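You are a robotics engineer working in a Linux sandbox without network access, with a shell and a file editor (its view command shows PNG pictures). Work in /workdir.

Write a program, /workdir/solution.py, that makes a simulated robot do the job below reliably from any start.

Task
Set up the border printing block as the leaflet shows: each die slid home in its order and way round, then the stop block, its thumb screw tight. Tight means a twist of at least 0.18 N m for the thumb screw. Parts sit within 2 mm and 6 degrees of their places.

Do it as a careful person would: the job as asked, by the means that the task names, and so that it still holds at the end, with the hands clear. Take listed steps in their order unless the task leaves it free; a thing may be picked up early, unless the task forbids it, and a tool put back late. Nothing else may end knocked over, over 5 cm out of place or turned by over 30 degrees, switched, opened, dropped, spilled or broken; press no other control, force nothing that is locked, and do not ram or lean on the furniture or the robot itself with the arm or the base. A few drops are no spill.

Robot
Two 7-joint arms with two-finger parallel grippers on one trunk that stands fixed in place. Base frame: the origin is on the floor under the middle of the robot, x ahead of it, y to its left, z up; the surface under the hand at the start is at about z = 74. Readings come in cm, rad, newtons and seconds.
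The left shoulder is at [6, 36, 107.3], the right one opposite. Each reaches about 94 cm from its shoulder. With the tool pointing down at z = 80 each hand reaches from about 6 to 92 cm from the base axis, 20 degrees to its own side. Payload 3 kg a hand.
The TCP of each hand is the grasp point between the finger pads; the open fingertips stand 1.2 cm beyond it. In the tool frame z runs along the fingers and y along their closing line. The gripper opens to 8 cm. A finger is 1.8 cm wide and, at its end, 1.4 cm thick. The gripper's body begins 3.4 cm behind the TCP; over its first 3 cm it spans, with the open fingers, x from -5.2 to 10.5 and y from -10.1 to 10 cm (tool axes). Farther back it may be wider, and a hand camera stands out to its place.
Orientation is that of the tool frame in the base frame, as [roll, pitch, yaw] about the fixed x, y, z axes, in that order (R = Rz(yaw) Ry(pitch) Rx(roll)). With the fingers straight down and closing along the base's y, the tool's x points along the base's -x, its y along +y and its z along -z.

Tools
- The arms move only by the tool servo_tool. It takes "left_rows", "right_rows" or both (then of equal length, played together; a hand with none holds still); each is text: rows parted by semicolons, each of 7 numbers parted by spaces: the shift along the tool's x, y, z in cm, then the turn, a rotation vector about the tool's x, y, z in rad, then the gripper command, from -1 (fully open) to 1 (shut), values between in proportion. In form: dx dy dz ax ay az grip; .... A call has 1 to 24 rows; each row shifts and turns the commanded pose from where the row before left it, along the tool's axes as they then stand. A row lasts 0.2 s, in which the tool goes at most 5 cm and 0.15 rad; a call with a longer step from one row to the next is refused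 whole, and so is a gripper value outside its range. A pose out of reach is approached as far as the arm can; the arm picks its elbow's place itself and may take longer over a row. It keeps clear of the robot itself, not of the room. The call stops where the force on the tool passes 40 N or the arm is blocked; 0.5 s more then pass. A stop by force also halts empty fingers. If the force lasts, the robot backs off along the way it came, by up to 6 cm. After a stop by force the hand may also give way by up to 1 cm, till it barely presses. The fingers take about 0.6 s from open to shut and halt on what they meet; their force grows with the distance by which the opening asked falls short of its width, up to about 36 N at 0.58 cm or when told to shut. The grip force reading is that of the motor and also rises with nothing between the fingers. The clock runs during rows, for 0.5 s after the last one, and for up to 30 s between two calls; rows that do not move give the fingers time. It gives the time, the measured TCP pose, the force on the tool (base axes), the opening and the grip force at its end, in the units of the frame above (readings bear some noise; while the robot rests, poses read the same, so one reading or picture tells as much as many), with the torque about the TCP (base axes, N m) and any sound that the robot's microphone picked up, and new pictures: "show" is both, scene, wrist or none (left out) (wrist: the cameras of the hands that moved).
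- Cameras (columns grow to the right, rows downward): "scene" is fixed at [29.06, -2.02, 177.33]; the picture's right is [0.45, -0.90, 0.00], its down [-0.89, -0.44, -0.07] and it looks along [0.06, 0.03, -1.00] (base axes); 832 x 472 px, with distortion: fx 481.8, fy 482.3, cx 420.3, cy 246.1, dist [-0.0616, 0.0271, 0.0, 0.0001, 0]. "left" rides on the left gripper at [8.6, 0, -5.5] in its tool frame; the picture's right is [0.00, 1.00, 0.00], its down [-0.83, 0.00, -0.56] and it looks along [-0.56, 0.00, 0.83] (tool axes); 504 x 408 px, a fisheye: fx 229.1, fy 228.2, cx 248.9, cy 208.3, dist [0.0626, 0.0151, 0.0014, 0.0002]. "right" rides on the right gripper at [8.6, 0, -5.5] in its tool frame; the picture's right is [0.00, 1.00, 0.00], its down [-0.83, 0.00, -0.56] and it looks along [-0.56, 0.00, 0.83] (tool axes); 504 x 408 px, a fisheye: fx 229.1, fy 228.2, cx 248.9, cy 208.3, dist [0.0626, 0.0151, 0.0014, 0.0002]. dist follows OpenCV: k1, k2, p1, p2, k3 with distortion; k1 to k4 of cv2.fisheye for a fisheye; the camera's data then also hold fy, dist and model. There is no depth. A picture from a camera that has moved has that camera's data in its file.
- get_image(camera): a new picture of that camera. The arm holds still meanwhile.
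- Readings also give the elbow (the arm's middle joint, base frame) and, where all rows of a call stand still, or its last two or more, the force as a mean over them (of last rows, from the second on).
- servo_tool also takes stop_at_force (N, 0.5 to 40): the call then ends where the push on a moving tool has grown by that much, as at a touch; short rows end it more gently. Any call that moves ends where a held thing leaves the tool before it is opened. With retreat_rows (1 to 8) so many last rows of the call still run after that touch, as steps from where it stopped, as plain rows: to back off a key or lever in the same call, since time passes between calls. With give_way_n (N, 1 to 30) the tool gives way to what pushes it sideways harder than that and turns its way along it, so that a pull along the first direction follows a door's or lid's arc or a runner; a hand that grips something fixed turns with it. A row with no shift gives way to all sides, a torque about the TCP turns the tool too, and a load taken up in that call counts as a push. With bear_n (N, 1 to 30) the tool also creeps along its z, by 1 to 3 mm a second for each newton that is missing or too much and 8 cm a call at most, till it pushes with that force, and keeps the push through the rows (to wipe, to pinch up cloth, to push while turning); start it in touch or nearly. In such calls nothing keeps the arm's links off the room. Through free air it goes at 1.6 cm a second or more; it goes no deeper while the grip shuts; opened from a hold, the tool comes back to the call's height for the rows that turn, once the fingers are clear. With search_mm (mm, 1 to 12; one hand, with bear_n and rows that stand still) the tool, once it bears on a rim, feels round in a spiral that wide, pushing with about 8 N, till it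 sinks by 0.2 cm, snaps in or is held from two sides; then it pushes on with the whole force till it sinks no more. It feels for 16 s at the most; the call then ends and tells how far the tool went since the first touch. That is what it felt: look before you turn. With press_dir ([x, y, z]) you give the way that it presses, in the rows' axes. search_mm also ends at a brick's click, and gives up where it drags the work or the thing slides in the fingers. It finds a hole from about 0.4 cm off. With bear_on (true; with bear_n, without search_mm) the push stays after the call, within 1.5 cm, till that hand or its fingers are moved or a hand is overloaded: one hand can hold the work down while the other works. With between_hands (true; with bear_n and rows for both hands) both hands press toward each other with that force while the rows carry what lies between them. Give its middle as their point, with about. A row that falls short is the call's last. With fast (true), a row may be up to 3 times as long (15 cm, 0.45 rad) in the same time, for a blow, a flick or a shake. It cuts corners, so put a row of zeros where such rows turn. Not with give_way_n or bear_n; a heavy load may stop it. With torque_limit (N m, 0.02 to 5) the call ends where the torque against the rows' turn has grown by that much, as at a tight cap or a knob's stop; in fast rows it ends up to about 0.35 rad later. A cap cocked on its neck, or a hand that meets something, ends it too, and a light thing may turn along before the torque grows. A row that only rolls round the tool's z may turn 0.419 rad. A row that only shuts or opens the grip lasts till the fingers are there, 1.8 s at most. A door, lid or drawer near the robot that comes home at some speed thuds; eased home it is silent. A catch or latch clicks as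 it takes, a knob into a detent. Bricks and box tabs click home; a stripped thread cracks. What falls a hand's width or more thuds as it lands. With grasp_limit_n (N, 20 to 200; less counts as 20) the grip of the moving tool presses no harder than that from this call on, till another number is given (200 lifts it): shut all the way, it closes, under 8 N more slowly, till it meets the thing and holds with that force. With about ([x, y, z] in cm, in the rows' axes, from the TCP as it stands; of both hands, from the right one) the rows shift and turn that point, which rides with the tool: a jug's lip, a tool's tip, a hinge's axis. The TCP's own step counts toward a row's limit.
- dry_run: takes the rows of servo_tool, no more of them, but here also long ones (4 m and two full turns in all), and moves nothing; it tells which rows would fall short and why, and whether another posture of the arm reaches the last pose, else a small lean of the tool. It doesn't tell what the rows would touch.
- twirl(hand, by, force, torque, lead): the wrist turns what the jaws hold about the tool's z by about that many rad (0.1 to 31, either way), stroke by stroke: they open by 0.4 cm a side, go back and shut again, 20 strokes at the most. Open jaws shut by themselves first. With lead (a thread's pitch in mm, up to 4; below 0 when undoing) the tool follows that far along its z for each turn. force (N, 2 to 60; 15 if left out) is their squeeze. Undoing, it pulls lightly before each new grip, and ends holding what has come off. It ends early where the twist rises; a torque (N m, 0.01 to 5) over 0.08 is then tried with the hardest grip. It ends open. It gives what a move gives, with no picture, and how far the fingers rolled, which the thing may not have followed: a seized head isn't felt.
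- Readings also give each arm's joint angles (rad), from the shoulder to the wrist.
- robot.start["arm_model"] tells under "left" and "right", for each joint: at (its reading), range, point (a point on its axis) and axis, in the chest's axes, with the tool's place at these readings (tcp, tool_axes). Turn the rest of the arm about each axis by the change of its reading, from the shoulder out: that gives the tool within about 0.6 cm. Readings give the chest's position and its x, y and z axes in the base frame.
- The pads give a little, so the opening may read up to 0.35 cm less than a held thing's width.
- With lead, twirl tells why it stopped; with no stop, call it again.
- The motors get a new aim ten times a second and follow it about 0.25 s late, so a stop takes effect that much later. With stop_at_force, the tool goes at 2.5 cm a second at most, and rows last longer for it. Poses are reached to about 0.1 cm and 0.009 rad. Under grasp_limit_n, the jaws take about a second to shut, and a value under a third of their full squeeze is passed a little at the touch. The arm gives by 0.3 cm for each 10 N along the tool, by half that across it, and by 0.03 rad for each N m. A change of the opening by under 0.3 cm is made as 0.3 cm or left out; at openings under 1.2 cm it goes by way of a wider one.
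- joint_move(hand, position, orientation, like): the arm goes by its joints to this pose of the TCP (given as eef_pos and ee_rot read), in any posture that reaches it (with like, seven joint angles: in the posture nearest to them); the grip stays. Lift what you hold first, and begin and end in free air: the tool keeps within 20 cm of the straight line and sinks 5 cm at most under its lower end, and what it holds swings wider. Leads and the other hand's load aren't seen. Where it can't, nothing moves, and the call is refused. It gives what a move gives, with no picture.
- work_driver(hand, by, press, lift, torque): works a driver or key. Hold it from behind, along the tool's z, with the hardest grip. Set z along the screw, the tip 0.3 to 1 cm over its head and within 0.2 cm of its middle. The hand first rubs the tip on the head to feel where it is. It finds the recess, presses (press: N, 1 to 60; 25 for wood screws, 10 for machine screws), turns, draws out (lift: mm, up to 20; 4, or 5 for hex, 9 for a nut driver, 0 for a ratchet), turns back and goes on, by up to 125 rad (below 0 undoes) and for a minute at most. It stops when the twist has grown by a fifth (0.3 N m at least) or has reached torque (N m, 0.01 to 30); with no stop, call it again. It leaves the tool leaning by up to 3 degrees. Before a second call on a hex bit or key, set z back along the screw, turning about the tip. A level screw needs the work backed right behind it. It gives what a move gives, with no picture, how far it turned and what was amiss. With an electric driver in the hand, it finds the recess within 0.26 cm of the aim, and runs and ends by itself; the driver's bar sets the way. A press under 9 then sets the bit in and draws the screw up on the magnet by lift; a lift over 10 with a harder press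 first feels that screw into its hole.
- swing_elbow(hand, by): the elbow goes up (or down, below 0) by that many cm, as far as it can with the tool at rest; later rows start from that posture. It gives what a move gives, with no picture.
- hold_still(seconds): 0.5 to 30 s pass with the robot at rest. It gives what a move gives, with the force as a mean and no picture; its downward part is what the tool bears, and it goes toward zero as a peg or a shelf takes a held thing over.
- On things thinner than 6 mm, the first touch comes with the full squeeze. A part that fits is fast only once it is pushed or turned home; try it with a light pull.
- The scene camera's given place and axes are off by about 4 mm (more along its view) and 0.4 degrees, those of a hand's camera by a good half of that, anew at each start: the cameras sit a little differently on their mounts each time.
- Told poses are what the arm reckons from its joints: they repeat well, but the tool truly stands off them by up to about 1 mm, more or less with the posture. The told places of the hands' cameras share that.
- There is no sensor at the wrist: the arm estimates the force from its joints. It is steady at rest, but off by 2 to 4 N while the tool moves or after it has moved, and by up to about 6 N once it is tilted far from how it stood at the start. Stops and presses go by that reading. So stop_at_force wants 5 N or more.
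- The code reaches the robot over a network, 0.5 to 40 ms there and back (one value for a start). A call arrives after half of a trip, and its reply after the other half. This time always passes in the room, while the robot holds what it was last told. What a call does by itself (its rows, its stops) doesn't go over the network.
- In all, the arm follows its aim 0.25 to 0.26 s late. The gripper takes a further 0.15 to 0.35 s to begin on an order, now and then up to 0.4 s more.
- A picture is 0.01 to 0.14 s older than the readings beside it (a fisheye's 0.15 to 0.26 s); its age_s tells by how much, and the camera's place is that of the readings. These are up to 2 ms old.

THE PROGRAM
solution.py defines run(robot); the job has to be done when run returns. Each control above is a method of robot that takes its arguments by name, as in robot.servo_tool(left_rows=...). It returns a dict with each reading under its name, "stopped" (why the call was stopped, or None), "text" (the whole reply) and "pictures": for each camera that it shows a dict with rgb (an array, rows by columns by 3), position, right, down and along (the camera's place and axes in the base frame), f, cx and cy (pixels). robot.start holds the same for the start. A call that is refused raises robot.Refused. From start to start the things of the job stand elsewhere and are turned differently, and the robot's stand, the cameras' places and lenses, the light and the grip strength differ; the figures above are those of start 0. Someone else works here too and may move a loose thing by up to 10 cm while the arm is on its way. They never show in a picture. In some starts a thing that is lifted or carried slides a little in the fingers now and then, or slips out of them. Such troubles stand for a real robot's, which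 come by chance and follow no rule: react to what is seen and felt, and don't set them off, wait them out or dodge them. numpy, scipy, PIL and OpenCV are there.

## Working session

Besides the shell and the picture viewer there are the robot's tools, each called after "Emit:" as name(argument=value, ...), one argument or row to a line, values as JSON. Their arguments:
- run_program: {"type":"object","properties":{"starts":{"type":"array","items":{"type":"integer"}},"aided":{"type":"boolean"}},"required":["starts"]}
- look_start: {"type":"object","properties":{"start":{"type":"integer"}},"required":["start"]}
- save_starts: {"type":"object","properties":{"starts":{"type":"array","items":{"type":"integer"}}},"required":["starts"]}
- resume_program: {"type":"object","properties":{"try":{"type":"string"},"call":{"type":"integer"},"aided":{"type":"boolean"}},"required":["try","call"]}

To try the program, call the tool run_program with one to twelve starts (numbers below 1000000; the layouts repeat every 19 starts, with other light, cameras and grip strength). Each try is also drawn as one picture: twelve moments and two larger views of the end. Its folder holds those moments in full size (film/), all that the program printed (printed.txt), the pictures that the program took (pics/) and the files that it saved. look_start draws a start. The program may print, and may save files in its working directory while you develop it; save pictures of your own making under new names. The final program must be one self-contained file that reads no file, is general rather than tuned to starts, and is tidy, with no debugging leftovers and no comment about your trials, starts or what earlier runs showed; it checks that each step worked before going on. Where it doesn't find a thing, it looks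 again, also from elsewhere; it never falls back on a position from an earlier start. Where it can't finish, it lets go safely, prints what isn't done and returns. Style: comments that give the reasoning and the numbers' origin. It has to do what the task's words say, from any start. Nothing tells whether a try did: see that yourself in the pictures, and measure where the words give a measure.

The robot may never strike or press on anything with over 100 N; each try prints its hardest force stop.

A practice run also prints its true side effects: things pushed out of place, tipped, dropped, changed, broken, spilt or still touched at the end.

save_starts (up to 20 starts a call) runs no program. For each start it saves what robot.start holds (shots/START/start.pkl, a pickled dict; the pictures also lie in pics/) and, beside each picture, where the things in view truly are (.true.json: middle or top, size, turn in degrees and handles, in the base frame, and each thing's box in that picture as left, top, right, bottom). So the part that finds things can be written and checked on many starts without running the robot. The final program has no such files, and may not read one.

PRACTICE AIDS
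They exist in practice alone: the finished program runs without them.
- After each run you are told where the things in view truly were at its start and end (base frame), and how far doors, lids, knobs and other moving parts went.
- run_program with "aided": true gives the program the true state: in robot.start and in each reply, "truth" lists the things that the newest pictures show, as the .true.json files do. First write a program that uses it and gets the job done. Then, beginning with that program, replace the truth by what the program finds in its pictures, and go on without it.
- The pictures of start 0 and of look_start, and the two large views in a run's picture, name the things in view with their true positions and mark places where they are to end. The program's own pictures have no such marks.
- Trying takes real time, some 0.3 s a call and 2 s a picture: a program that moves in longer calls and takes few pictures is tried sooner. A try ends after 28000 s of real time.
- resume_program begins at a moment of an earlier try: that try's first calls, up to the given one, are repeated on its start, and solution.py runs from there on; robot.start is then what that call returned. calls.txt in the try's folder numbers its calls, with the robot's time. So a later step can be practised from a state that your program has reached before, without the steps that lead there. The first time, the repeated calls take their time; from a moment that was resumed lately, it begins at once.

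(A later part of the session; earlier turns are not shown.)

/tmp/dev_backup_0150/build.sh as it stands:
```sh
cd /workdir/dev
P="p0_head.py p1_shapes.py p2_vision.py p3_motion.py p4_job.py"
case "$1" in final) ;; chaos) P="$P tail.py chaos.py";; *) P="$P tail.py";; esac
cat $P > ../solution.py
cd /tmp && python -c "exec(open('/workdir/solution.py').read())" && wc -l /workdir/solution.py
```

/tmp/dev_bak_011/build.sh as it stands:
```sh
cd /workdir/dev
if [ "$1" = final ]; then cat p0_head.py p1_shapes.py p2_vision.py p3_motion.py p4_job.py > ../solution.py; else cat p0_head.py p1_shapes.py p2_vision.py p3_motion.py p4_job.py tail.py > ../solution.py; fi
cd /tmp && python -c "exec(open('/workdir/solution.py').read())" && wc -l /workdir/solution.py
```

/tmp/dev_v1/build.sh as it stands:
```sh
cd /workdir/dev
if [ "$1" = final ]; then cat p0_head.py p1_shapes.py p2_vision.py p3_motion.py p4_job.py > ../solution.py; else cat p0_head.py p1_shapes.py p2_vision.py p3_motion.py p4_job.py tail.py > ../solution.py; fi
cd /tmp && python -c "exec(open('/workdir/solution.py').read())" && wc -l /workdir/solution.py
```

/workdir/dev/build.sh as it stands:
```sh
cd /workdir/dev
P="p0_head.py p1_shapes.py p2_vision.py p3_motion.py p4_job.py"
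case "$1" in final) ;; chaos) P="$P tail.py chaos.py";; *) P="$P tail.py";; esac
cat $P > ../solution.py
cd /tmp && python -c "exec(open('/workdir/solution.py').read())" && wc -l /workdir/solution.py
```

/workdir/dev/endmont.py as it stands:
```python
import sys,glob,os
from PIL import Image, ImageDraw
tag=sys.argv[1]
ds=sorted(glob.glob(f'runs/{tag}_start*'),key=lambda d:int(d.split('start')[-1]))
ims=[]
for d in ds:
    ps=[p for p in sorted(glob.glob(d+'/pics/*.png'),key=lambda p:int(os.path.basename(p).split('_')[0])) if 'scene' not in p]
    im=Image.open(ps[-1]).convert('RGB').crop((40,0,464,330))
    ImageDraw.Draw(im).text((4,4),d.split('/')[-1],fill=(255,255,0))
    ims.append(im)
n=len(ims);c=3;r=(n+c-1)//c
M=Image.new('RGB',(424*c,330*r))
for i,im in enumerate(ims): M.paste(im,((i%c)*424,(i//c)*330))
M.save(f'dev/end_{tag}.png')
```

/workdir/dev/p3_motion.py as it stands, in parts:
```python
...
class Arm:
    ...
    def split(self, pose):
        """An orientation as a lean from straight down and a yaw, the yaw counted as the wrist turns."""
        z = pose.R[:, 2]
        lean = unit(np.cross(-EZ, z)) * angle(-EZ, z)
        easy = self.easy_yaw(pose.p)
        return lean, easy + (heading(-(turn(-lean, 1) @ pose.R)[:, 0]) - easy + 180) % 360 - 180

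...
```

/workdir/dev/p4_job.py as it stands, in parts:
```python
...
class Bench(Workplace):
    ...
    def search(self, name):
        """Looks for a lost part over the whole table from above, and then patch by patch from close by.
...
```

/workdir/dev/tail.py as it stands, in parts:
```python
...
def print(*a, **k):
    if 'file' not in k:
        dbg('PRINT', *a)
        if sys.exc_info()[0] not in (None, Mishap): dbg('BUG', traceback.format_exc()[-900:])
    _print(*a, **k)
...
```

```bash
cd /workdir && awk -F'[][ ]' '$2>=345' runs/051_start117/dev.txt | grep -v TORQUE | cut -c1-200 | head -60; echo; awk -F'[][ ]' '$2>=108 && $2<=145' runs/051_start124/dev.txt | cut -c1-220
```

```text
[346 575] check_grasp v74 [-0.02, -0.02, 2.0] [-179.9, -1.7, 177.9] m 0.52 e 0.28 screw ERR [0.03, -0.06, 0.05] yaw 101.0 tilt 2 (0.4s)
[346 575] track_holder v74 holder [49.65, -1.89, 74.81] [-88.5, 0.0, 0.0] ERR [0.05, 0.03, -0.0] yaw -89.0 tilt 0 c 0.85 e 0.29 (0.2s)
[348 577] check_grasp v75 [-0.02, -0.03, 2.0] [-179.8, -2.2, 177.9] m 0.82 e 0.29 screw ERR [-0.02, -0.03, 0.08] yaw 101.0 tilt 1 (0.4s)
[348 577] track_holder v75 holder [49.64, -1.87, 74.81] [-88.5, 0.0, 0.0] ERR [0.04, 0.06, -0.0] yaw -89.0 tilt 0 c 0.85 e 0.26 (0.2s)
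[352 588] STOPPED servo_tool stopped in row 11 (right hand): the force on the tool changed by as much as was asked; the [[0.0, 0.0, -0.5], 2.53, [0.3, -1.1, -0.6], 2.47]
[354 591] insert_screw screw [49.8, -11.64, 77.74] [91.2, 0.0, -0.2] ERR [0.1, 0.06, 0.04] yaw 102.0 tilt 0 (1.6s)
[359 598] track_holder v76 holder [49.65, -1.86, 74.8] [-88.9, -0.0, -0.0] ERR [0.05, 0.07, -0.01] yaw -89.0 tilt 0 c 0.87 e 0.27 (0.4s)
[362 606] hold_holder  (0.4s)
[364 608] track_holder v77 holder [49.59, -1.82, 74.81] [-89.0, -0.0, 0.0] ERR [-0.01, 0.1, -0.0] yaw -89.0 tilt 0 c 0.84 e 0.28 (0.4s)
[364 608] track v77 True screw [49.8, -11.58, 77.63] [90.7, -0.7, 0.3] ERR [-0.0, 0.12, -0.07] yaw 101.0 tilt 0 0.79 (0.5s)
[370 683] twirl 9.425 [49.78, -11.69, 79.39]
[375 743] twirl 12.497 [49.8, -11.77, 79.21]
[379 800] twirl 12.497 [49.76, -11.73, 79.24]
[383 883] twirl 11.624 [49.61, -11.76, 79.43]
[388 954] twirl 12.497 [49.78, -11.63, 79.45]
[393 1021] twirl 11.624 [49.65, -11.71, 79.36]
[397 1093] twirl 8.203 [49.62, -11.61, 79.42]
[413 1121] track_holder v78 holder [49.66, -1.87, 74.8] [-88.7, -0.1, -0.0] ERR [0.06, 0.05, -0.01] yaw -89.0 tilt 0 c 0.81 e 0.24 (0.9s)
[413 1121] check_all lotus [-0.03, -0.01, 0.01] 0.2 fish [-0.01, -0.03, 0.01] 0.1 elephant [-0.01, -0.02, 0.01] 0.1 leaf [0.03, -0.02, -0.0] 0.8 sun [0.02, -0.02, -0.0] 0.1 stop [0.02, -0.02, -0.02] 0
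[418 1131] track_holder v80 holder [49.68, -1.83, 74.8] [-89.1, -0.1, -0.0] ERR [0.08, 0.09, -0.01] yaw -89.0 tilt 0 c 0.88 e 0.26 (0.4s)
[421 1139] hold_holder  (0.5s)
[423 1141] track_holder v81 holder [49.63, -1.89, 74.81] [-89.2, 0.0, 0.0] ERR [0.03, 0.04, -0.0] yaw -89.0 tilt 0 c 0.82 e 0.27 (0.4s)
[423 1141] track v81 True screw [49.77, -11.69, 77.06] [-89.2, 1.2, 0.1] ERR [0.07, 0.01, -0.04] yaw 78.0 tilt 0 0.82 (0.6s)
[428 1218] twirl 12.497 [49.59, -11.69, 79.39]
[433 1256] STOPPED twirl the twist at the wrist rose to the torque asked for [[-0.2, -0.2, -1.2], 5.59, [-0.2, -0.1, -0.2], 3.94]
[433 1256] twirl 4.363 [49.56, -11.74, 79.34]
[438 1322] twirl 12.497 [49.63, -11.72, 79.39]
[442 1384] twirl 12.497 [49.72, -11.81, 79.47]
[447 1405] STOPPED twirl the twist at the wrist rose to the torque asked for [[-0.7, 0.7, -1.0], 5.59, [-0.6, -1.2, 0.1], 3.9]
[447 1405] twirl 0.401 [49.76, -11.71, 79.25]
[467 1439] track_holder v82 holder [49.58, -1.89, 74.8] [-89.3, -0.1, 0.0] ERR [-0.02, 0.04, -0.01] yaw -90.0 tilt 0 c 0.80 e 0.26 (0.8s)
[467 1439] check_all lotus [-0.01, 0.02, 0.01] 0.5 fish [0.01, 0.03, 0.0] 0.4 elephant [0.01, 0.02, 0.0] 0.2 leaf [0.04, 0.01, -0.01] 0.8 sun [0.04, -0.0, -0.01] 0.1 stop [-0.01, -0.01, -0.02] 0.0 scr
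[470 1448] JOINTS joint_move right [0.086, -0.845, -0.524, 2.789, -0.424, 1.157, -1.059]
[470 1448] joint_move right [0.1, -0.85, -0.53, 2.79, -0.43, 1.17, -1.05]
[470 1448] PRINT The block is set up.
[470 1448] PRINT clock 1448.0 calls 470 views 84

[108 206] grip fish 2.71 at [25.42, 19.08, 77.32] (0.0s)
[110 210] draw_in [33.88, 19.0, 78.29] (0.0s)
[112 213] check_grasp v28 [-0.06, 0.01, 2.5] [0.1, 0.6, 180.0] m 1.15 e 0.29 fish ERR [-0.05, 0.02, -0.06] yaw 81.0 tilt 0 (0.4s)
[116 220] check_grasp v29 [-0.04, 0.02, 2.51] [0.1, 0.7, 179.9] m 1.16 e 0.25 fish ERR [-0.03, 0.18, -0.06] yaw -90.0 tilt 1 (0.4s)
[116 220] track_holder v29 holder [44.43, 6.38, 74.81] [-90.6, 0.0, -0.0] ERR [0.03, 0.0, -0.0] yaw -90.0 tilt 0 c 0.83 e 0.33 (0.1s)
[118 222] check_grasp v30 [-0.03, 0.02, 2.5] [0.1, 0.8, 179.9] m 1.11 e 0.21 fish ERR [0.02, 0.08, -0.0] yaw -91.0 tilt 1 (0.4s)
[118 222] track_holder v30 holder [44.43, 6.42, 74.8] [-90.6, -0.0, 0.0] ERR [0.03, 0.05, -0.01] yaw -90.0 tilt 0 c 0.84 e 0.29 (0.2s)
[124 235] STOPPED servo_tool stopped in row 6 (right hand): the force on the tool changed by as much as was asked; the  [[0.1, 1.4, 1.1], 7.99, [-0.6, 0.2, -0.6], 2.71]
[128 243] STOPPED servo_tool stopped in row 5 (right hand): the force on the tool changed by as much as was asked; the  [[-0.4, 1.7, 0.9], 7.99, [0.1, 0.0, 0.4], 2.71]
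[132 251] STOPPED servo_tool stopped in row 5 (right hand): the force on the tool changed by as much as was asked; the  [[-0.4, 1.6, 0.9], 7.99, [0.5, 0.1, -0.4], 2.71]
[136 258] STOPPED servo_tool stopped in row 5 (right hand): the force on the tool changed by as much as was asked; the  [[-0.5, 1.7, 0.8], 7.99, [-0.7, 0.0, 0.6], 2.71]
[137 261] PRINT Trouble: the fish does not go down into the bay
[143 272] STOPPED servo_tool stopped in row 14 (right hand): the force on the tool changed by as much as was asked; the [[-0.3, 0.8, 0.0], 7.99, [-0.1, 0.2, 0.1], 2.71]
[145 276] put_down  (0.2s)
[145 276] recover  (0.2s)
```

```bash
cd /workdir; grep -E "track |spot|plan|Trouble|grip" runs/052_start117/dev.txt | grep -E "sun|Trouble" | cut -c1-170; grep -E "twirl|check_all" runs/052_start117/dev.txt | cut -c1-120
```

```text
[46 530] spot v0 sun [56.5, -12.32, 74.81] [126.0, 0.0, 0.0] ERR [0.1, 0.08, -0.04] yaw 126.0 tilt 0 1.03 (7.4s)
[136 675] plan sun right direct True cost 0.0 open 5.2 tool [56.5, -12.32, 77.36] [-54.0, -0.0, 180.0] (0.0s)
[140 679] track v31 True sun [56.5, -12.4, 74.8] [125.6, -0.0, -0.0] ERR [0.1, -0.0, -0.05] yaw 126.0 tilt 0 1.02 (0.9s)
[141 679] plan sun right direct True cost 0.0 open 5.2 tool [56.5, -12.4, 77.35] [-54.4, 0.0, -180.0] (0.0s)
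[144 683] track v32 True sun [56.49, -12.39, 74.79] [-54.6, -0.0, 0.0] ERR [0.09, 0.01, -0.05] yaw 126.0 tilt 0 0.56 (7.7s)
[145 683] plan sun right direct True cost 0.0 open 5.2 tool [56.49, -12.39, 77.34] [-54.6, -0.0, -180.0] (0.0s)
[148 698] grip sun 2.74 at [56.49, -12.4, 77.41] (0.0s)
[161 719] grip sun 2.73 at [49.6, -10.48, 78.99] (0.0s)
[174 739] track v38 True sun [49.62, -5.69, 76.22] [-89.3, 0.0, -0.0] ERR [0.02, 0.01, -0.03] yaw 91.0 tilt 0 1.02 (1.2s)
[276 964] twirl 12.497 [49.67, -11.35, 79.25]
[280 1023] twirl 12.497 [49.57, -11.49, 79.16]
[285 1081] twirl 12.497 [49.62, -11.43, 79.11]
[290 1149] STOPPED twirl the twist at the wrist rose to the torque asked for [[-1.7, 0.3, -0.6], 5.59, [0.0, -1.3, 0.0],
[290 1149] twirl 6.772 [49.5, -11.44, 79.35]
[295 1215] STOPPED twirl the twist at the wrist rose to the torque asked for [[-3.3, -0.4, -1.9], 5.59, [-0.7, -2.1, -0.
[295 1215] twirl 10.873 [49.57, -11.41, 79.35]
[316 1252] check_all lotus [-0.01, 0.05, -0.0] 0.2 fish [0.01, 0.04, 0.0] 0.3 elephant [0.03, 0.04, -0.0] 0.1 leaf [0.07
```

```bash
cd /workdir && sh dev/build.sh final && cp solution.py dev/final_053.py && diff dev/final_049.py solution.py | grep '^[<>]' | cut -c1-125; python3 -m pyflakes solution.py 2>&1 | head; df -h /workdir | tail -1
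```

```text
2145 /workdir/solution.py
> class Impasse(Mishap):
>     """A part is out of sight or out of reach, which more goes will hardly change."""
> 
> 
> def mismatch(name, a, b):
>     """The shift (cm) and the turn (degrees) between two poses of a part, as far as its symmetry lets them show."""
>     turned = angle(a.R[:, 2], b.R[:, 2])
>     if name != "screw":
>         along = angle(a.R[:, 0], b.R[:, 0])
>         turned = max(turned, min(along, 180 - along) if name == "sun" else along)
>     return a.p - b.p, turned
> 
> 
<         pose, place = self.in_holder(name), self.places[name]
<         turned = angle(pose.R[:, 2], EZ)
<         if name != "screw":
<             along = angle(pose.R[:, 0], place.R[:, 0])
<             turned = max(turned, min(along, 180 - along) if name == "sun" else along)
<         return pose.p - place.p, turned
>         return mismatch(name, self.in_holder(name), self.places[name])
<             views = [self.look_at(point, height, yaws) for height, yaws in ((14, None), (12, [90, -90, 0]))]
>             anew = list(np.array([90, -90, 0]) + 50 * (self.searches[name] - 1))
>             views = [self.look_at(point, 14), self.look_at(point, 12, anew)]
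<             raise Mishap(f"the {name} is not to be found")
>             raise Impasse(f"the {name} is not to be found")
<     def track(self, name, views, pushed=0):
<         """Updates a part's pose. False if it is no longer about where it was."""
>     def track(self, name, views, pushed=0, known=False):
>         """Updates a part's pose. False if it is no longer about where it was.
> 
>         known: it has just been seen from close by, or let go. Sheen or shade may then spoil its colours in
>         the last picture, as long as the fit stays on it. Where a part has gone, that fit scores below 0.
>         """
<         if believable(views[-1:], name, pose):
>         shift, turned = mismatch(name, pose, last)
>         unmoved = known and np.linalg.norm(shift) < 0.4 and turned < 12
>         if believable(views[-1:], name, pose) or unmoved and merit(views[-1:], name, pose) > 0.25:
<                 yaws = list(yaw + roomy * np.array([50, 90, 20, -50, 140]))
>                 yaws = list(yaw + roomy * np.roll([50, 90, 20, -50, 140], -count))      # each time from elsewhere
<             while self.track(name, views) and len(views) < 4:
>             while self.track(name, views, known=len(views) > 1) and len(views) < 4:
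<         raise Mishap(f"no hand gets at the {name}")
>         raise Impasse(f"no hand gets at the {name}")
>     def draw_in(self, arm):
>         """Takes a gripped part away from the table's edge before it is raised, so that it can't fall off.
> 
>         The edge lies about 4 cm before the mat. The part is brought 9 cm in from the mat's rim, as low as
>         there is room.
>         """
>         mat = self.things["mat"]
>         inward = mat.R[:, 1] * np.sign(mat.R[:, 1] @ mat.p)
>         lacking = (mat.p - self.things[arm.holds].p) @ inward - (MAT_WIDTH / 2 - 9)
>         for up, aside in itertools.product((1, 2, 4), (0, 0.6, -0.6, 1.2, -1.2)) if lacking > 1 else ():
>             raised = arm.tool.moved(EZ * up)
>             goal = raised.moved(lacking * (inward + aside * mat.R[:, 0]))
>             if (all(self.clearance(arm, pose, arm.width) > 0.5 for pose in arm.line(raised, goal, 1))
>                     and self.reaches(arm, raised, goal)):
>                 self.move(arm, raised, goal, step=1.5)
>                 return
> 
>         self.draw_in(plan.arm)
<         self.track(name, views, pushed)
>         self.track(name, views, pushed, known=True)
<         if not self.track("screw", [self.look(driver)]) or not self.seated("screw"):
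>         if not self.track("screw", [self.look(driver)], known=True) or not self.seated("screw"):
<         trouble = False
>         trouble, impasses = False, 0
<                 trouble = True
>                 trouble = True
>                 impasses += isinstance(mishap, Impasse)
>                 if impasses == 4:       # each of them has already taken many looks
>                     break
<         """A part that has fallen may need three goes to be stood upright again, hence as many as 15."""
>         """A part that has fallen may need three goes to be stood upright again, hence as many as 20."""
<             fitted = (self.persist(lambda: self.fit(name), lambda: self.is_home(name), 15) for name in self.places)
>             fitted = (self.persist(lambda: self.fit(name), lambda: self.is_home(name), 20) for name in self.places)
python3.13: No module named pyflakes
/dev/vda        252G   10G   72G  13% /
```

Emit:
run_program(
  starts=[126,127,128,129,130,131,132,133,134,135,136,137],
  aided=false,
)

```text
start 126: the program ran to its end; ended at 1093 s after 439 calls; force stops 0; side effects: none; picture: runs/053_start126/film.png
truly, at the start (base frame, cm): lotus die middle [41.0, -29.7, 76.2], turned 66.0 degrees; fish die middle [35.6, -1.7, 76.2], turned -90.0 degrees; elephant die middle [46.1, -36.1, 76.2], turned 92.0 degrees; leaf die middle [46.5, -8.8, 76.2], turned 130.0 degrees; sun die middle [64.9, -10.2, 76.2], turned 105.0 degrees; stop block middle [45.0, -17.9, 75.5], turned 38.0 degrees; thumb screw middle [67.7, 13.2, 76.1], turned 53.0 degrees; screw rest middle [44.5, 19.0, 75.7], turned -90.0 degrees; die holder middle [54.5, -9.0, 76.0], turned -90.0 degrees; grey project board middle [51.5, -9.0, 74.4],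 turned -90.0 degrees; printing block leaflet middle [82.2, -12.2, 87.3], turned -87.0 degrees
truly, at the end (base frame, cm): lotus die middle [54.6, 1.9, 77.6], turned -91.0 degrees; fish die middle [54.5, -1.3, 77.6], turned -91.0 degrees; elephant die middle [54.5, -4.5, 77.6], turned -91.0 degrees; leaf die middle [54.5, -7.7, 77.6], turned -91.0 degrees; sun die middle [54.4, -10.9, 77.6], turned 89.0 degrees; stop block middle [54.4, -15.5, 76.9], turned -90.0 degrees; thumb screw middle [54.4, -16.9, 77.1], turned 58.0 degrees; screw rest middle [44.6, 19.0, 75.7], turned -90.0 degrees
The leaflet shows: lotus, fish, elephant, leaf, sun
The block is set up.

start 127: the program ran to its end; ended at 1026 s after 441 calls; force stops 0; side effects: none; picture: runs/053_start127/film.png
truly, at the start (base frame, cm): lotus die middle [53.8, -20.1, 76.2], turned 175.0 degrees; fish die middle [71.5, 6.1, 76.2], turned 63.0 degrees; elephant die middle [56.4, -14.4, 76.2], turned -16.0 degrees; leaf die middle [52.0, -4.9, 76.2], turned 162.0 degrees; sun die middle [52.3, 6.3, 76.2], turned -132.0 degrees; stop block middle [58.3, -29.0, 75.3], turned 8.0 degrees; thumb screw middle [41.8, 14.3, 75.6], turned -151.0 degrees; screw rest middle [54.5, 34.0, 75.7], turned -90.0 degrees; die holder middle [64.5, 6.0, 76.0], turned -90.0 degrees; grey project board middle [61.5, 6.0, 74.4], turned -90.0 degrees
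truly, at the end (base frame, cm): lotus die middle [64.6, 16.3, 77.6], turned -90.0 degrees; fish die middle [64.6, 13.1, 77.6], turned -90.0 degrees; elephant die middle [64.5, 9.8, 77.6], turned -90.0 degrees; leaf die middle [64.6, 6.6, 77.6], turned -90.0 degrees; sun die middle [64.6, 3.4, 77.6], turned -90.0 degrees; stop block middle [64.7, -1.2, 76.9], turned -90.0 degrees; thumb screw middle [64.6, -2.5, 77.1], turned 62.0 degrees; screw rest middle [54.6, 34.0, 75.7], turned -90.0 degrees
The leaflet shows: lotus, fish, elephant, leaf, sun
The block is set up.

start 128: the program ran to its end; ended at 1034 s after 463 calls; force stops 0; side effects: none; picture: runs/053_start128/film.png
truly, at the start (base frame, cm): lotus die middle [47.5, -37.4, 76.2], turned 140.0 degrees; fish die middle [60.9, 23.1, 76.2], turned -94.0 degrees; elephant die middle [53.9, -36.7, 76.2], turned -13.0 degrees; leaf die middle [42.7, 3.8, 76.2], turned 54.0 degrees; sun die middle [71.6, -1.5, 76.2], turned -117.0 degrees; stop block middle [45.3, -11.2, 75.5], turned -167.0 degrees; thumb screw middle [42.0, -3.4, 76.1], turned 14.0 degrees; screw rest middle [49.5, 19.0, 75.7], turned -90.0 degrees; die holder middle [59.5, -9.0, 76.0], turned -90.0 degrees; grey project board middle [56.5, -9.0, 74.4], turned -90.0 degrees; printing block leaflet middle [88.7, -12.7, 87.3], turned -86.0 degrees
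truly, at the end (base frame, cm): lotus die middle [59.4, 0.9, 77.6], turned -91.0 degrees; fish die middle [59.4, -2.3, 77.6], turned -91.0 degrees; elephant die middle [59.3, -5.5, 77.6], turned -91.0 degrees; leaf die middle [59.3, -8.7, 77.6], turned -91.0 degrees; sun die middle [59.3, -12.0, 77.6], turned -91.0 degrees; stop block middle [59.2, -16.5, 76.9], turned -90.0 degrees; thumb screw middle [59.2, -17.9, 77.1], turned 61.0 degrees
The leaflet shows: lotus, fish, elephant, leaf, sun
Trouble: the sun slipped out
Trouble: the fingers did not close on the stop
The block is set up.

start 129: the program ran to its end; ended at 1728 s after 521 calls; force stops 1, the hardest at 40 N; side effects: none; picture: runs/053_start129/film.png
truly, at the start (base frame, cm): lotus die middle [32.1, -13.3, 76.2], turned 150.0 degrees; fish die middle [32.5, 7.5, 76.2], turned 146.0 degrees; elephant die middle [41.4, -19.4, 76.2], turned 22.0 degrees; leaf die middle [27.4, -1.8, 76.2], turned -164.0 degrees; sun die middle [25.4, 9.7, 76.2], turned -140.0 degrees; stop block middle [55.3, 2.3, 75.5], turned -119.0 degrees; thumb screw middle [54.4, 15.5, 76.1], turned 154.0 degrees; die holder middle [44.5, 6.0, 76.0], turned -90.0 degrees; printing block leaflet middle [75.2, 0.3, 87.3], turned -83.0 degrees; grey project board middle [41.5, 6.0, 74.4], turned -90.0 degrees; screw rest middle [34.5, 34.0, 75.7], turned -90.0 degrees
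truly, at the end (base frame, cm): lotus die middle [44.7, 15.5, 77.6], turned -91.0 degrees; fish die middle [44.7, 12.3, 77.6], turned -91.0 degrees; elephant die middle [44.6, 9.1, 77.6], turned -91.0 degrees; leaf die middle [44.6, 5.9, 77.6], turned -91.0 degrees; sun die middle [44.6, 2.7, 77.6], turned -91.0 degrees; stop block middle [44.5, -1.8, 76.9], turned -89.0 degrees; thumb screw middle [44.5, -3.2, 77.1], turned 76.0 degrees; screw rest middle [34.8, 34.0, 75.7], turned -90.0 degrees
The leaflet shows: lotus, fish, elephant, leaf, sun
Trouble: the screw can't be turned: the force on the tool passed its limit at 40 N (the readings are from after the stop); the commanded pose is now the measured one
The block is set up.

start 130: the program ran to its end; ended at 1047 s after 431 calls; force stops 0; side effects: none; picture: runs/053_start130/film.png
truly, at the start (base frame, cm): lotus die middle [47.6, -19.3, 76.2], turned 23.0 degrees; fish die middle [45.4, 3.1, 76.2], turned -96.0 degrees; elephant die middle [49.3, -28.5, 76.2], turned -42.0 degrees; leaf die middle [38.8, 4.8, 76.2], turned -25.0 degrees; sun die middle [62.1, -5.0, 76.2], turned 102.0 degrees; stop block middle [38.9, -5.4, 75.5], turned 60.0 degrees; thumb screw middle [38.9, 26.8, 76.1], turned 99.0 degrees; die holder middle [54.5, 1.0, 76.0], turned -90.0 degrees; grey project board middle [51.5, 1.0, 74.4], turned -90.0 degrees; screw rest middle [44.5, 29.0, 75.7], turned -90.0 degrees; printing block leaflet middle [85.3, -7.0, 87.3], turned -107.0 degrees
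truly, at the end (base frame, cm): lotus die middle [54.6, 11.4, 77.6], turned -91.0 degrees; fish die middle [54.5, 8.2, 77.6], turned -90.0 degrees; elephant die middle [54.5, 5.0, 77.6], turned -90.0 degrees; leaf die middle [54.5, 1.8, 77.6], turned -90.0 degrees; sun die middle [54.4, -1.4, 77.6], turned 90.0 degrees; stop block middle [54.4, -6.1, 76.9], turned -91.0 degrees; thumb screw middle [54.4, -7.4, 77.1], turned 64.0 degrees; screw rest middle [44.6, 29.0, 75.7], turned -90.0 degrees
The leaflet shows: lotus, fish, elephant, leaf, sun
The block is set up.

start 131: the program ran to its end; ended at 1098 s after 510 calls; force stops 0; side effects: none; picture: runs/053_start131/film.png
truly, at the start (base frame, cm): lotus die middle [56.2, -21.9, 76.2], turned 60.0 degrees; fish die middle [52.7, 17.0, 76.2], turned 52.0 degrees; elephant die middle [54.0, -36.4, 76.2], turned 95.0 degrees; leaf die middle [45.7, 14.9, 76.2], turned -109.0 degrees; sun die middle [41.7, 21.0, 76.2], turned 114.0 degrees; stop block middle [48.3, -1.9, 75.5], turned -179.0 degrees; thumb screw middle [52.6, 29.2, 76.1], turned 174.0 degrees; screw rest middle [49.5, 24.0, 75.7], turned -90.0 degrees; die holder middle [59.5, -4.0, 76.0], turned -90.0 degrees; grey project board middle [56.5, -4.0, 74.4], turned -90.0 degrees; printing block leaflet middle [88.3, -11.7, 87.3], turned -96.0 degrees
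truly, at the end (base frame, cm): lotus die middle [59.7, 6.9, 77.6], turned -90.0 degrees; fish die middle [59.7, 3.7, 77.6], turned -90.0 degrees; elephant die middle [59.6, 0.5, 77.6], turned -90.0 degrees; leaf die middle [59.6, -2.7, 77.6], turned -90.0 degrees; sun die middle [59.6, -5.9, 77.6], turned 90.0 degrees; stop block middle [59.7, -10.5, 76.9], turned -91.0 degrees; thumb screw middle [59.7, -11.9, 77.1], turned 65.0 degrees; screw rest middle [49.6, 24.0, 75.7], turned -90.0 degrees
The leaflet shows: lotus, fish, elephant, leaf, sun
Trouble: the elephant slipped out
Trouble: the leaf slipped out
Trouble: the stop slipped out
The block is set up.

start 132: the program ran to its end; ended at 940 s after 413 calls; force stops 0; side effects: none; picture: runs/053_start132/film.png
truly, at the start (base frame, cm): lotus die middle [45.0, -28.1, 76.2], turned -34.0 degrees; fish die middle [64.0, 27.4, 76.2], turned -37.0 degrees; elephant die middle [44.8, -34.8, 76.2], turned -86.0 degrees; leaf die middle [42.7, 9.6, 76.2], turned 158.0 degrees; sun die middle [56.1, 31.5, 75.9], turned 13.0 degrees; stop block middle [63.6, -9.5, 75.5], turned 43.0 degrees; thumb screw middle [39.5, 3.4, 76.1], turned 118.0 degrees; die holder middle [54.5, -4.0, 76.0], turned -90.0 degrees; screw rest middle [44.5, 24.0, 75.7], turned -90.0 degrees; grey project board middle [51.5, -4.0, 74.4], turned -90.0 degrees; printing block leaflet middle [83.2, -14.8, 87.3], turned -101.0 degrees
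truly, at the end (base frame, cm): lotus die middle [54.6, 5.9, 77.6], turned -90.0 degrees; fish die middle [54.6, 2.7, 77.6], turned -91.0 degrees; elephant die middle [54.6, -0.5, 77.6], turned -91.0 degrees; leaf die middle [54.5, -3.7, 77.6], turned -91.0 degrees; sun die middle [54.4, -6.9, 77.6], turned -91.0 degrees; stop block middle [54.5, -11.4, 76.9], turned -91.0 degrees; thumb screw middle [54.5, -12.8, 77.1], turned 64.0 degrees; screw rest middle [44.6, 24.0, 75.7], turned -90.0 degrees
The leaflet shows: lotus, fish, elephant, leaf, sun
The block is set up.

start 133: the program ran to its end; ended at 1031 s after 441 calls; force stops 0; side effects: none; picture: runs/053_start133/film.png
truly, at the start (base frame, cm): lotus die middle [48.3, -21.5, 76.2], turned 140.0 degrees; fish die middle [40.9, 16.7, 76.2], turned -114.0 degrees; elephant die middle [39.7, -26.4, 76.2], turned 4.0 degrees; leaf die middle [39.2, 1.3, 76.2], turned -129.0 degrees; sun die middle [48.0, 25.8, 76.2], turned 96.0 degrees; stop block middle [63.3, -25.0, 75.5], turned -121.0 degrees; thumb screw middle [38.6, 8.4, 76.1], turned -86.0 degrees; screw rest middle [39.5, 29.0, 75.7], turned -90.0 degrees; die holder middle [49.5, 1.0, 76.0], turned -90.0 degrees; grey project board middle [46.5, 1.0, 74.4], turned -90.0 degrees; printing block leaflet middle [80.4, -2.1, 87.3], turned -93.0 degrees
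truly, at the end (base frame, cm): lotus die middle [49.5, 11.1, 77.6], turned -91.0 degrees; fish die middle [49.4, 7.8, 77.6], turned -91.0 degrees; elephant die middle [49.3, 4.6, 77.6], turned -91.0 degrees; leaf die middle [49.3, 1.4, 77.6], turned -91.0 degrees; sun die middle [49.2, -1.8, 77.6], turned 89.0 degrees; stop block middle [49.2, -6.3, 76.9], turned -91.0 degrees; thumb screw middle [49.2, -7.7, 77.1], turned 84.0 degrees; screw rest middle [39.6, 29.0, 75.7], turned -90.0 degrees
The leaflet shows: lotus, fish, elephant, leaf, sun
The block is set up.

start 134: the program ran to its end; ended at 1112 s after 474 calls; force stops 0; side effects: none; picture: runs/053_start134/film.png
truly, at the start (base frame, cm): lotus die middle [52.2, -20.6, 76.2], turned 63.0 degrees; fish die middle [68.9, 21.5, 76.2], turned 152.0 degrees; elephant die middle [45.6, -7.7, 76.2], turned -24.0 degrees; leaf die middle [41.3, 9.9, 76.2], turned 71.0 degrees; sun die middle [73.8, 0.5, 76.0], turned -96.0 degrees; stop block middle [51.5, 7.2, 75.5], turned -43.0 degrees; thumb screw middle [45.7, 33.4, 76.1], turned 22.0 degrees; screw rest middle [49.5, 39.0, 75.7], turned -90.0 degrees; die holder middle [59.5, 11.0, 76.0], turned -90.0 degrees; grey project board middle [56.5, 11.0, 74.4], turned -90.0 degrees; printing block leaflet middle [90.5, 10.6, 87.3], turned -83.0 degrees
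truly, at the end (base frame, cm): lotus die middle [59.2, 21.2, 77.6], turned -90.0 degrees; fish die middle [59.2, 18.0, 77.6], turned -90.0 degrees; elephant die middle [59.2, 14.8, 77.6], turned -90.0 degrees; leaf die middle [59.3, 11.6, 77.6], turned -90.0 degrees; sun die middle [59.3, 8.4, 77.6], turned -90.0 degrees; stop block middle [59.4, 3.8, 76.9], turned -90.0 degrees; thumb screw middle [59.4, 2.4, 77.1], turned 65.0 degrees; screw rest middle [49.6, 39.0, 75.7], turned -90.0 degrees
The leaflet shows: lotus, fish, elephant, leaf, sun
Trouble: the sun slipped out
The block is set up.

start 135: the program ran to its end; ended at 1054 s after 444 calls; force stops 0; side effects: none; picture: runs/053_start135/film.png
truly, at the start (base frame, cm): lotus die middle [54.8, -21.9, 76.2], turned 46.0 degrees; fish die middle [77.2, 18.6, 76.2], turned -119.0 degrees; elephant die middle [59.1, -14.4, 76.2], turned -1.0 degrees; leaf die middle [75.8, 8.3, 76.2], turned -15.0 degrees; sun die middle [48.3, 38.9, 76.2], turned -71.0 degrees; stop block middle [46.2, -8.5, 75.5], turned 8.0 degrees; thumb screw middle [59.4, 36.8, 76.1], turned -132.0 degrees; screw rest middle [54.5, 34.0, 75.7], turned -90.0 degrees; grey project board middle [61.5, 6.0, 74.4], turned -90.0 degrees; die holder middle [64.5, 6.0, 76.0], turned -90.0 degrees
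truly, at the end (base frame, cm): lotus die middle [64.4, 15.8, 77.6], turned -89.0 degrees; fish die middle [64.5, 12.6, 77.6], turned -89.0 degrees; elephant die middle [64.6, 9.4, 77.6], turned -89.0 degrees; leaf die middle [64.6, 6.2, 77.6], turned -89.0 degrees; sun die middle [64.6, 3.0, 77.6], turned -89.0 degrees; stop block middle [64.7, -1.6, 76.9], turned -89.0 degrees; thumb screw middle [64.7, -2.9, 77.1], turned 64.0 degrees; screw rest middle [54.6, 34.0, 75.7], turned -90.0 degrees
The leaflet shows: lotus, fish, elephant, leaf, sun
The block is set up.

start 136: the program ran to its end; ended at 976 s after 418 calls; force stops 0; side effects: none; picture: runs/053_start136/film.png
truly, at the start (base frame, cm): lotus die middle [38.2, -35.6, 76.2], turned -104.0 degrees; fish die middle [29.3, 9.9, 76.1], turned -82.0 degrees; elephant die middle [44.2, -25.6, 76.2], turned 155.0 degrees; leaf die middle [38.1, 9.4, 76.2], turned -120.0 degrees; sun die middle [57.4, -3.3, 76.2], turned 117.0 degrees; stop block middle [56.7, -31.5, 75.5], turned -156.0 degrees; thumb screw middle [59.4, 5.1, 76.1], turned 83.0 degrees; printing block leaflet middle [78.2, -5.2, 87.3], turned -84.0 degrees; die holder middle [49.5, -4.0, 76.0], turned -90.0 degrees; grey project board middle [46.5, -4.0, 74.4], turned -90.0 degrees; screw rest middle [39.5, 24.0, 75.7], turned -90.0 degrees
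truly, at the end (base frame, cm): lotus die middle [50.0, 6.1, 77.6], turned -90.0 degrees; fish die middle [50.0, 2.9, 77.6], turned -90.0 degrees; elephant die middle [50.0, -0.3, 77.6], turned -90.0 degrees; leaf die middle [50.0, -3.5, 77.6], turned -90.0 degrees; sun die middle [50.0, -6.7, 77.6], turned 90.0 degrees; stop block middle [50.0, -11.3, 76.9], turned -90.0 degrees; thumb screw middle [50.0, -12.7, 77.1], turned 86.0 degrees; screw rest middle [39.6, 24.0, 75.7], turned -90.0 degrees
The leaflet shows: lotus, fish, elephant, leaf, sun
The block is set up.

start 137: the program ran to its end; ended at 1054 s after 439 calls; force stops 0; side effects: none; picture: runs/053_start137/film.png
truly, at the start (base frame, cm): lotus die middle [37.1, -30.9, 76.2], turned 114.0 degrees; fish die middle [54.4, 23.4, 76.2], turned 8.0 degrees; elephant die middle [48.2, -20.9, 76.2], turned -19.0 degrees; leaf die middle [45.8, 11.3, 76.2], turned 167.0 degrees; sun die middle [61.8, 10.2, 76.2], turned 179.0 degrees; stop block middle [57.5, -21.0, 75.5], turned -39.0 degrees; thumb screw middle [32.7, -2.2, 76.1], turned 19.0 degrees; die holder middle [49.5, -4.0, 76.0], turned -90.0 degrees; grey project board middle [46.5, -4.0, 74.4], turned -90.0 degrees; screw rest middle [39.5, 24.0, 75.7], turned -90.0 degrees; printing block leaflet middle [79.7, -6.1, 87.3], turned -88.0 degrees
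truly, at the end (base frame, cm): lotus die middle [49.5, 6.2, 77.6], turned -90.0 degrees; fish die middle [49.6, 3.0, 77.6], turned -90.0 degrees; elephant die middle [49.5, -0.2, 77.6], turned -90.0 degrees; leaf die middle [49.5, -3.4, 77.6], turned -90.0 degrees; sun die middle [49.5, -6.6, 77.6], turned 90.0 degrees; stop block middle [49.5, -11.2, 76.9], turned -91.0 degrees; thumb screw middle [49.4, -12.6, 77.1], turned 62.0 degrees; screw rest middle [39.6, 24.0, 75.7], turned -90.0 degrees
The leaflet shows: lotus, fish, elephant, leaf, sun
The block is set up.
```

```bash
cd /workdir && python3 dev/endmont.py 053; grep -n twirl runs/053_start129/calls.txt | tr '\n' ';'; echo; for s in 126 127 128 130 131 132 133 134 135 136 137; do echo -n "$s:$(grep -c twirl runs/053_start$s/calls.txt) "; done; echo; for s in 107 108 109 110 111 112 113 114 115 116; do echo -n "$s:$(grep -c twirl runs/049_start$s/calls.txt) "; done
```

```text
368:368 675.9 s twirl;373:373 729.0 s twirl;379:379 783.5 s twirl;385:385 854.9 s twirl;389:389 932.5 s twirl;393:393 1004.6 s twirl;398:398 1075.3 s twirl;430:430 1157.3 s twirl;468:468 1293.9 s twirl;473:473 1362.9 s twirl;477:477 1424.2 s twirl;482:482 1493.0 s twirl;487:487 1559.1 s twirl;492:492 1595.6 s twirl;497:497 1675.1 s twirl;
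126:6 127:5 128:5 130:7 131:5 132:5 133:5 134:5 135:6 136:5 137:5 
107:5 108:5 109:5 110:6 111:5 112:5 113:6 114:5 115:5 116:6 
```

View /workdir/dev/end_053.png

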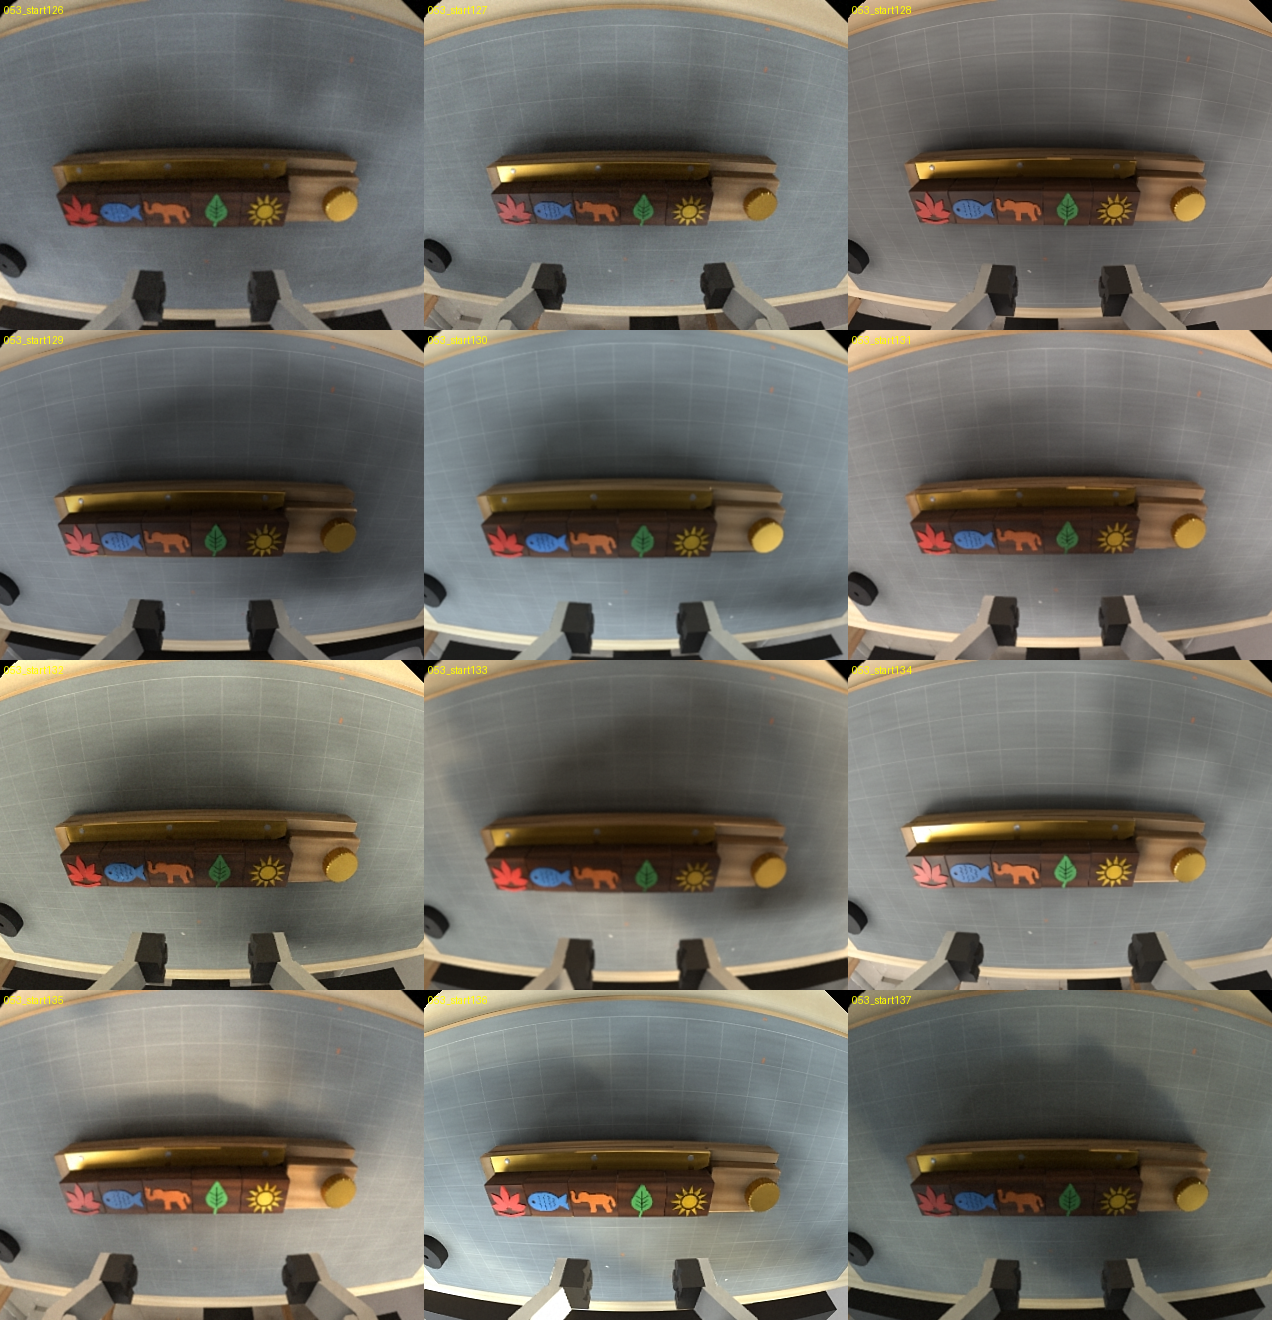

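```bash
cd /workdir && for r in 051_start117 051_start110 052_start117; do echo == $r; grep -E "TORQUE|twirl" runs/$r/dev.txt | tail -9 | cut -c1-110; done; cat > dev/t25.py <<'E'
import re,glob,numpy as np
for f in sorted(glob.glob('/workdir/runs/0[345]*/dev.txt')):
    L=[l for l in open(f) if 'TORQUE' in l or '] twirl' in l]
    if not L: continue
    i=max(k for k,l in enumerate(L) if '] twirl' in l)
    R=[(eval(re.search(r'TORQUE (\[.*?\])',l)[1])[2],float(re.search(r' w ([\d.]+)',l)[1])) for l in L[i+1:]]
    print(f.split('/')[-2],sum('] twirl' in l for l in L),' '.join('%.2f%s'%(t,'*' if w<2.8 else '') for t,w in R))
E
python3 dev/t25.py
```

```text
== 051_start117
[447 1405] STOPPED twirl the twist at the wrist rose to the torque asked for [[-0.7, 0.7, -1.0], 5.59, [-0.6, 
[447 1405] twirl 0.401 [49.76, -11.71, 79.25]
[448 1407] TORQUE [0.12, 0.14, -0.07] w 3.9 yaw -1.641 rows 7
[449 1409] TORQUE [0.15, 0.25, -0.1] w 3.9 yaw -1.559 rows 7
[450 1411] TORQUE [0.13, 0.29, -0.11] w 3.9 yaw -1.559 rows 7
[451 1412] TORQUE [0.27, -0.06, -0.06] w 2.45 yaw -1.559 rows 1
[452 1415] TORQUE [0.23, 0.17, 0.23] w 2.46 yaw -1.807 rows 10
[453 1416] TORQUE [0.2, 0.09, 0.11] w 3.86 yaw -1.807 rows 1
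[454 1419] TORQUE [0.06, 0.1, -0.09] w 3.86 yaw -1.807 rows 13
== 051_start110
[405 846] TORQUE [-0.05, 0.08, -0.16] w 3.84 yaw -1.576 rows 7
[406 918] twirl 8.063 [44.29, -2.64, 79.35]
[407 920] TORQUE [0.02, 0.13, 0.04] w 3.88 yaw -1.74 rows 10
[408 923] TORQUE [-0.04, 0.08, 0.01] w 3.88 yaw -1.58 rows 8
[409 924] TORQUE [0.14, -0.1, 0.04] w 3.88 yaw -1.58 rows 7
[410 926] TORQUE [0.12, -0.1, 0.04] w 3.88 yaw -1.58 rows 7
[411 928] TORQUE [0.09, 0.38, 0.04] w 2.43 yaw -1.581 rows 1
[412 930] TORQUE [-0.07, -0.16, 0.16] w 2.47 yaw -1.819 rows 10
[413 931] TORQUE [-0.02, -0.01, -0.04] w 3.88 yaw -1.827 rows 1
== 052_start117
[295 1215] STOPPED twirl the twist at the wrist rose to the torque asked for [[-3.3, -0.4, -1.9], 5.59, [-0.7,
[295 1215] twirl 10.873 [49.57, -11.41, 79.35]
[296 1218] TORQUE [0.04, 0.11, 0.05] w 3.84 yaw -1.899 rows 14
[297 1220] TORQUE [0.22, 0.12, 0.07] w 3.84 yaw -1.566 rows 9
[298 1222] TORQUE [0.23, 0.14, 0.05] w 3.84 yaw -1.566 rows 7
[299 1224] TORQUE [0.19, 0.08, 0.07] w 3.84 yaw -1.56 rows 7
[300 1225] TORQUE [0.27, -0.02, 0.14] w 2.47 yaw -1.558 rows 1
[301 1228] TORQUE [0.23, -0.24, -0.01] w 2.45 yaw -1.806 rows 10
[302 1229] TORQUE [0.23, 0.04, 0.08] w 3.85 yaw -1.806 rows 1
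030_start83 5 
030_start84 5 
030_start85 11 
030_start86 6 
030_start87 5 
030_start88 7 
030_start90 5 
031_start91 10 0.02 0.01 -0.13 -0.21* 0.18* 0.17 -0.13
031_start92 5 -0.21 -0.22 -0.19 -0.15* -0.20* -0.24 -0.38
031_start93 6 0.00 0.08 0.08 0.10 0.09* -0.06* 0.02
031_start94 5 -0.13 -0.10 -0.09 0.06* -0.05* 0.08 0.00
040_start102 5 -0.05 -0.15 -0.14 -0.12* 0.02* -0.11 -0.12
040_start202 5 0.05 0.01 0.26 0.26 0.25* 0.39* 0.31
040_start217 7 0.15 0.17 0.16 0.16 0.26* 0.10* 0.10
040_start230 5 -0.06 0.02 0.01 -0.20* 0.21* 0.02 0.01
040_start231 6 0.25 0.19 0.20 0.30 0.22* 0.18* 0.21
040_start243 6 -0.08 -0.07 -0.04 -0.03 -0.07* -0.20* -0.23
040_start258 5 -0.22 -0.26 -0.32 -0.28 -0.21* -0.04* -0.12
040_start265 5 -0.15 -0.09 -0.08 -0.13 0.00* -0.04* -0.11
040_start291 5 -0.08 -0.06 0.03 0.01 0.01* -0.07* -0.17
040_start296 5 0.25 0.29 0.15 0.21 0.15* 0.46* 0.26
040_start298 5 0.00 -0.05 -0.03 -0.10* -0.23* -0.02 -0.05
048_start219 5 0.00 -0.02 -0.03 -0.01* -0.01* -0.21 -0.11
048_start300 5 0.10 0.02 -0.04 0.07* -0.01* -0.05 0.04
048_start304 5 0.01 -0.13 -0.10 -0.04 -0.10* 0.09* 0.01
048_start307 5 -0.03 0.14 0.10 0.10 0.01* 0.29* 0.05
048_start308 5 0.16 0.12 0.13 -0.13* 0.21* 0.06 0.07
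048_start309 5 -0.09 -0.12 -0.10 -0.16* 0.11* -0.10 -0.24
048_start313 5 0.01 0.02 0.04 0.10* 0.03* 0.02 -0.15
048_start314 7 -0.04 -0.14 -0.01 -0.07* -0.01* -0.06 -0.10
051_start110 5 0.04 0.01 0.04 0.04 0.04* 0.16* -0.04
051_start117 12 -0.07 -0.10 -0.11 -0.06* 0.23* 0.11 -0.09
051_start120 5 0.17 0.12 0.09 0.08* 0.07* 0.08 0.18
051_start124 5 0.12 0.19 0.17 0.30* -0.15* 0.00 0.03
052_start117 5 0.05 0.07 0.05 0.07 0.14* -0.01* 0.08
```

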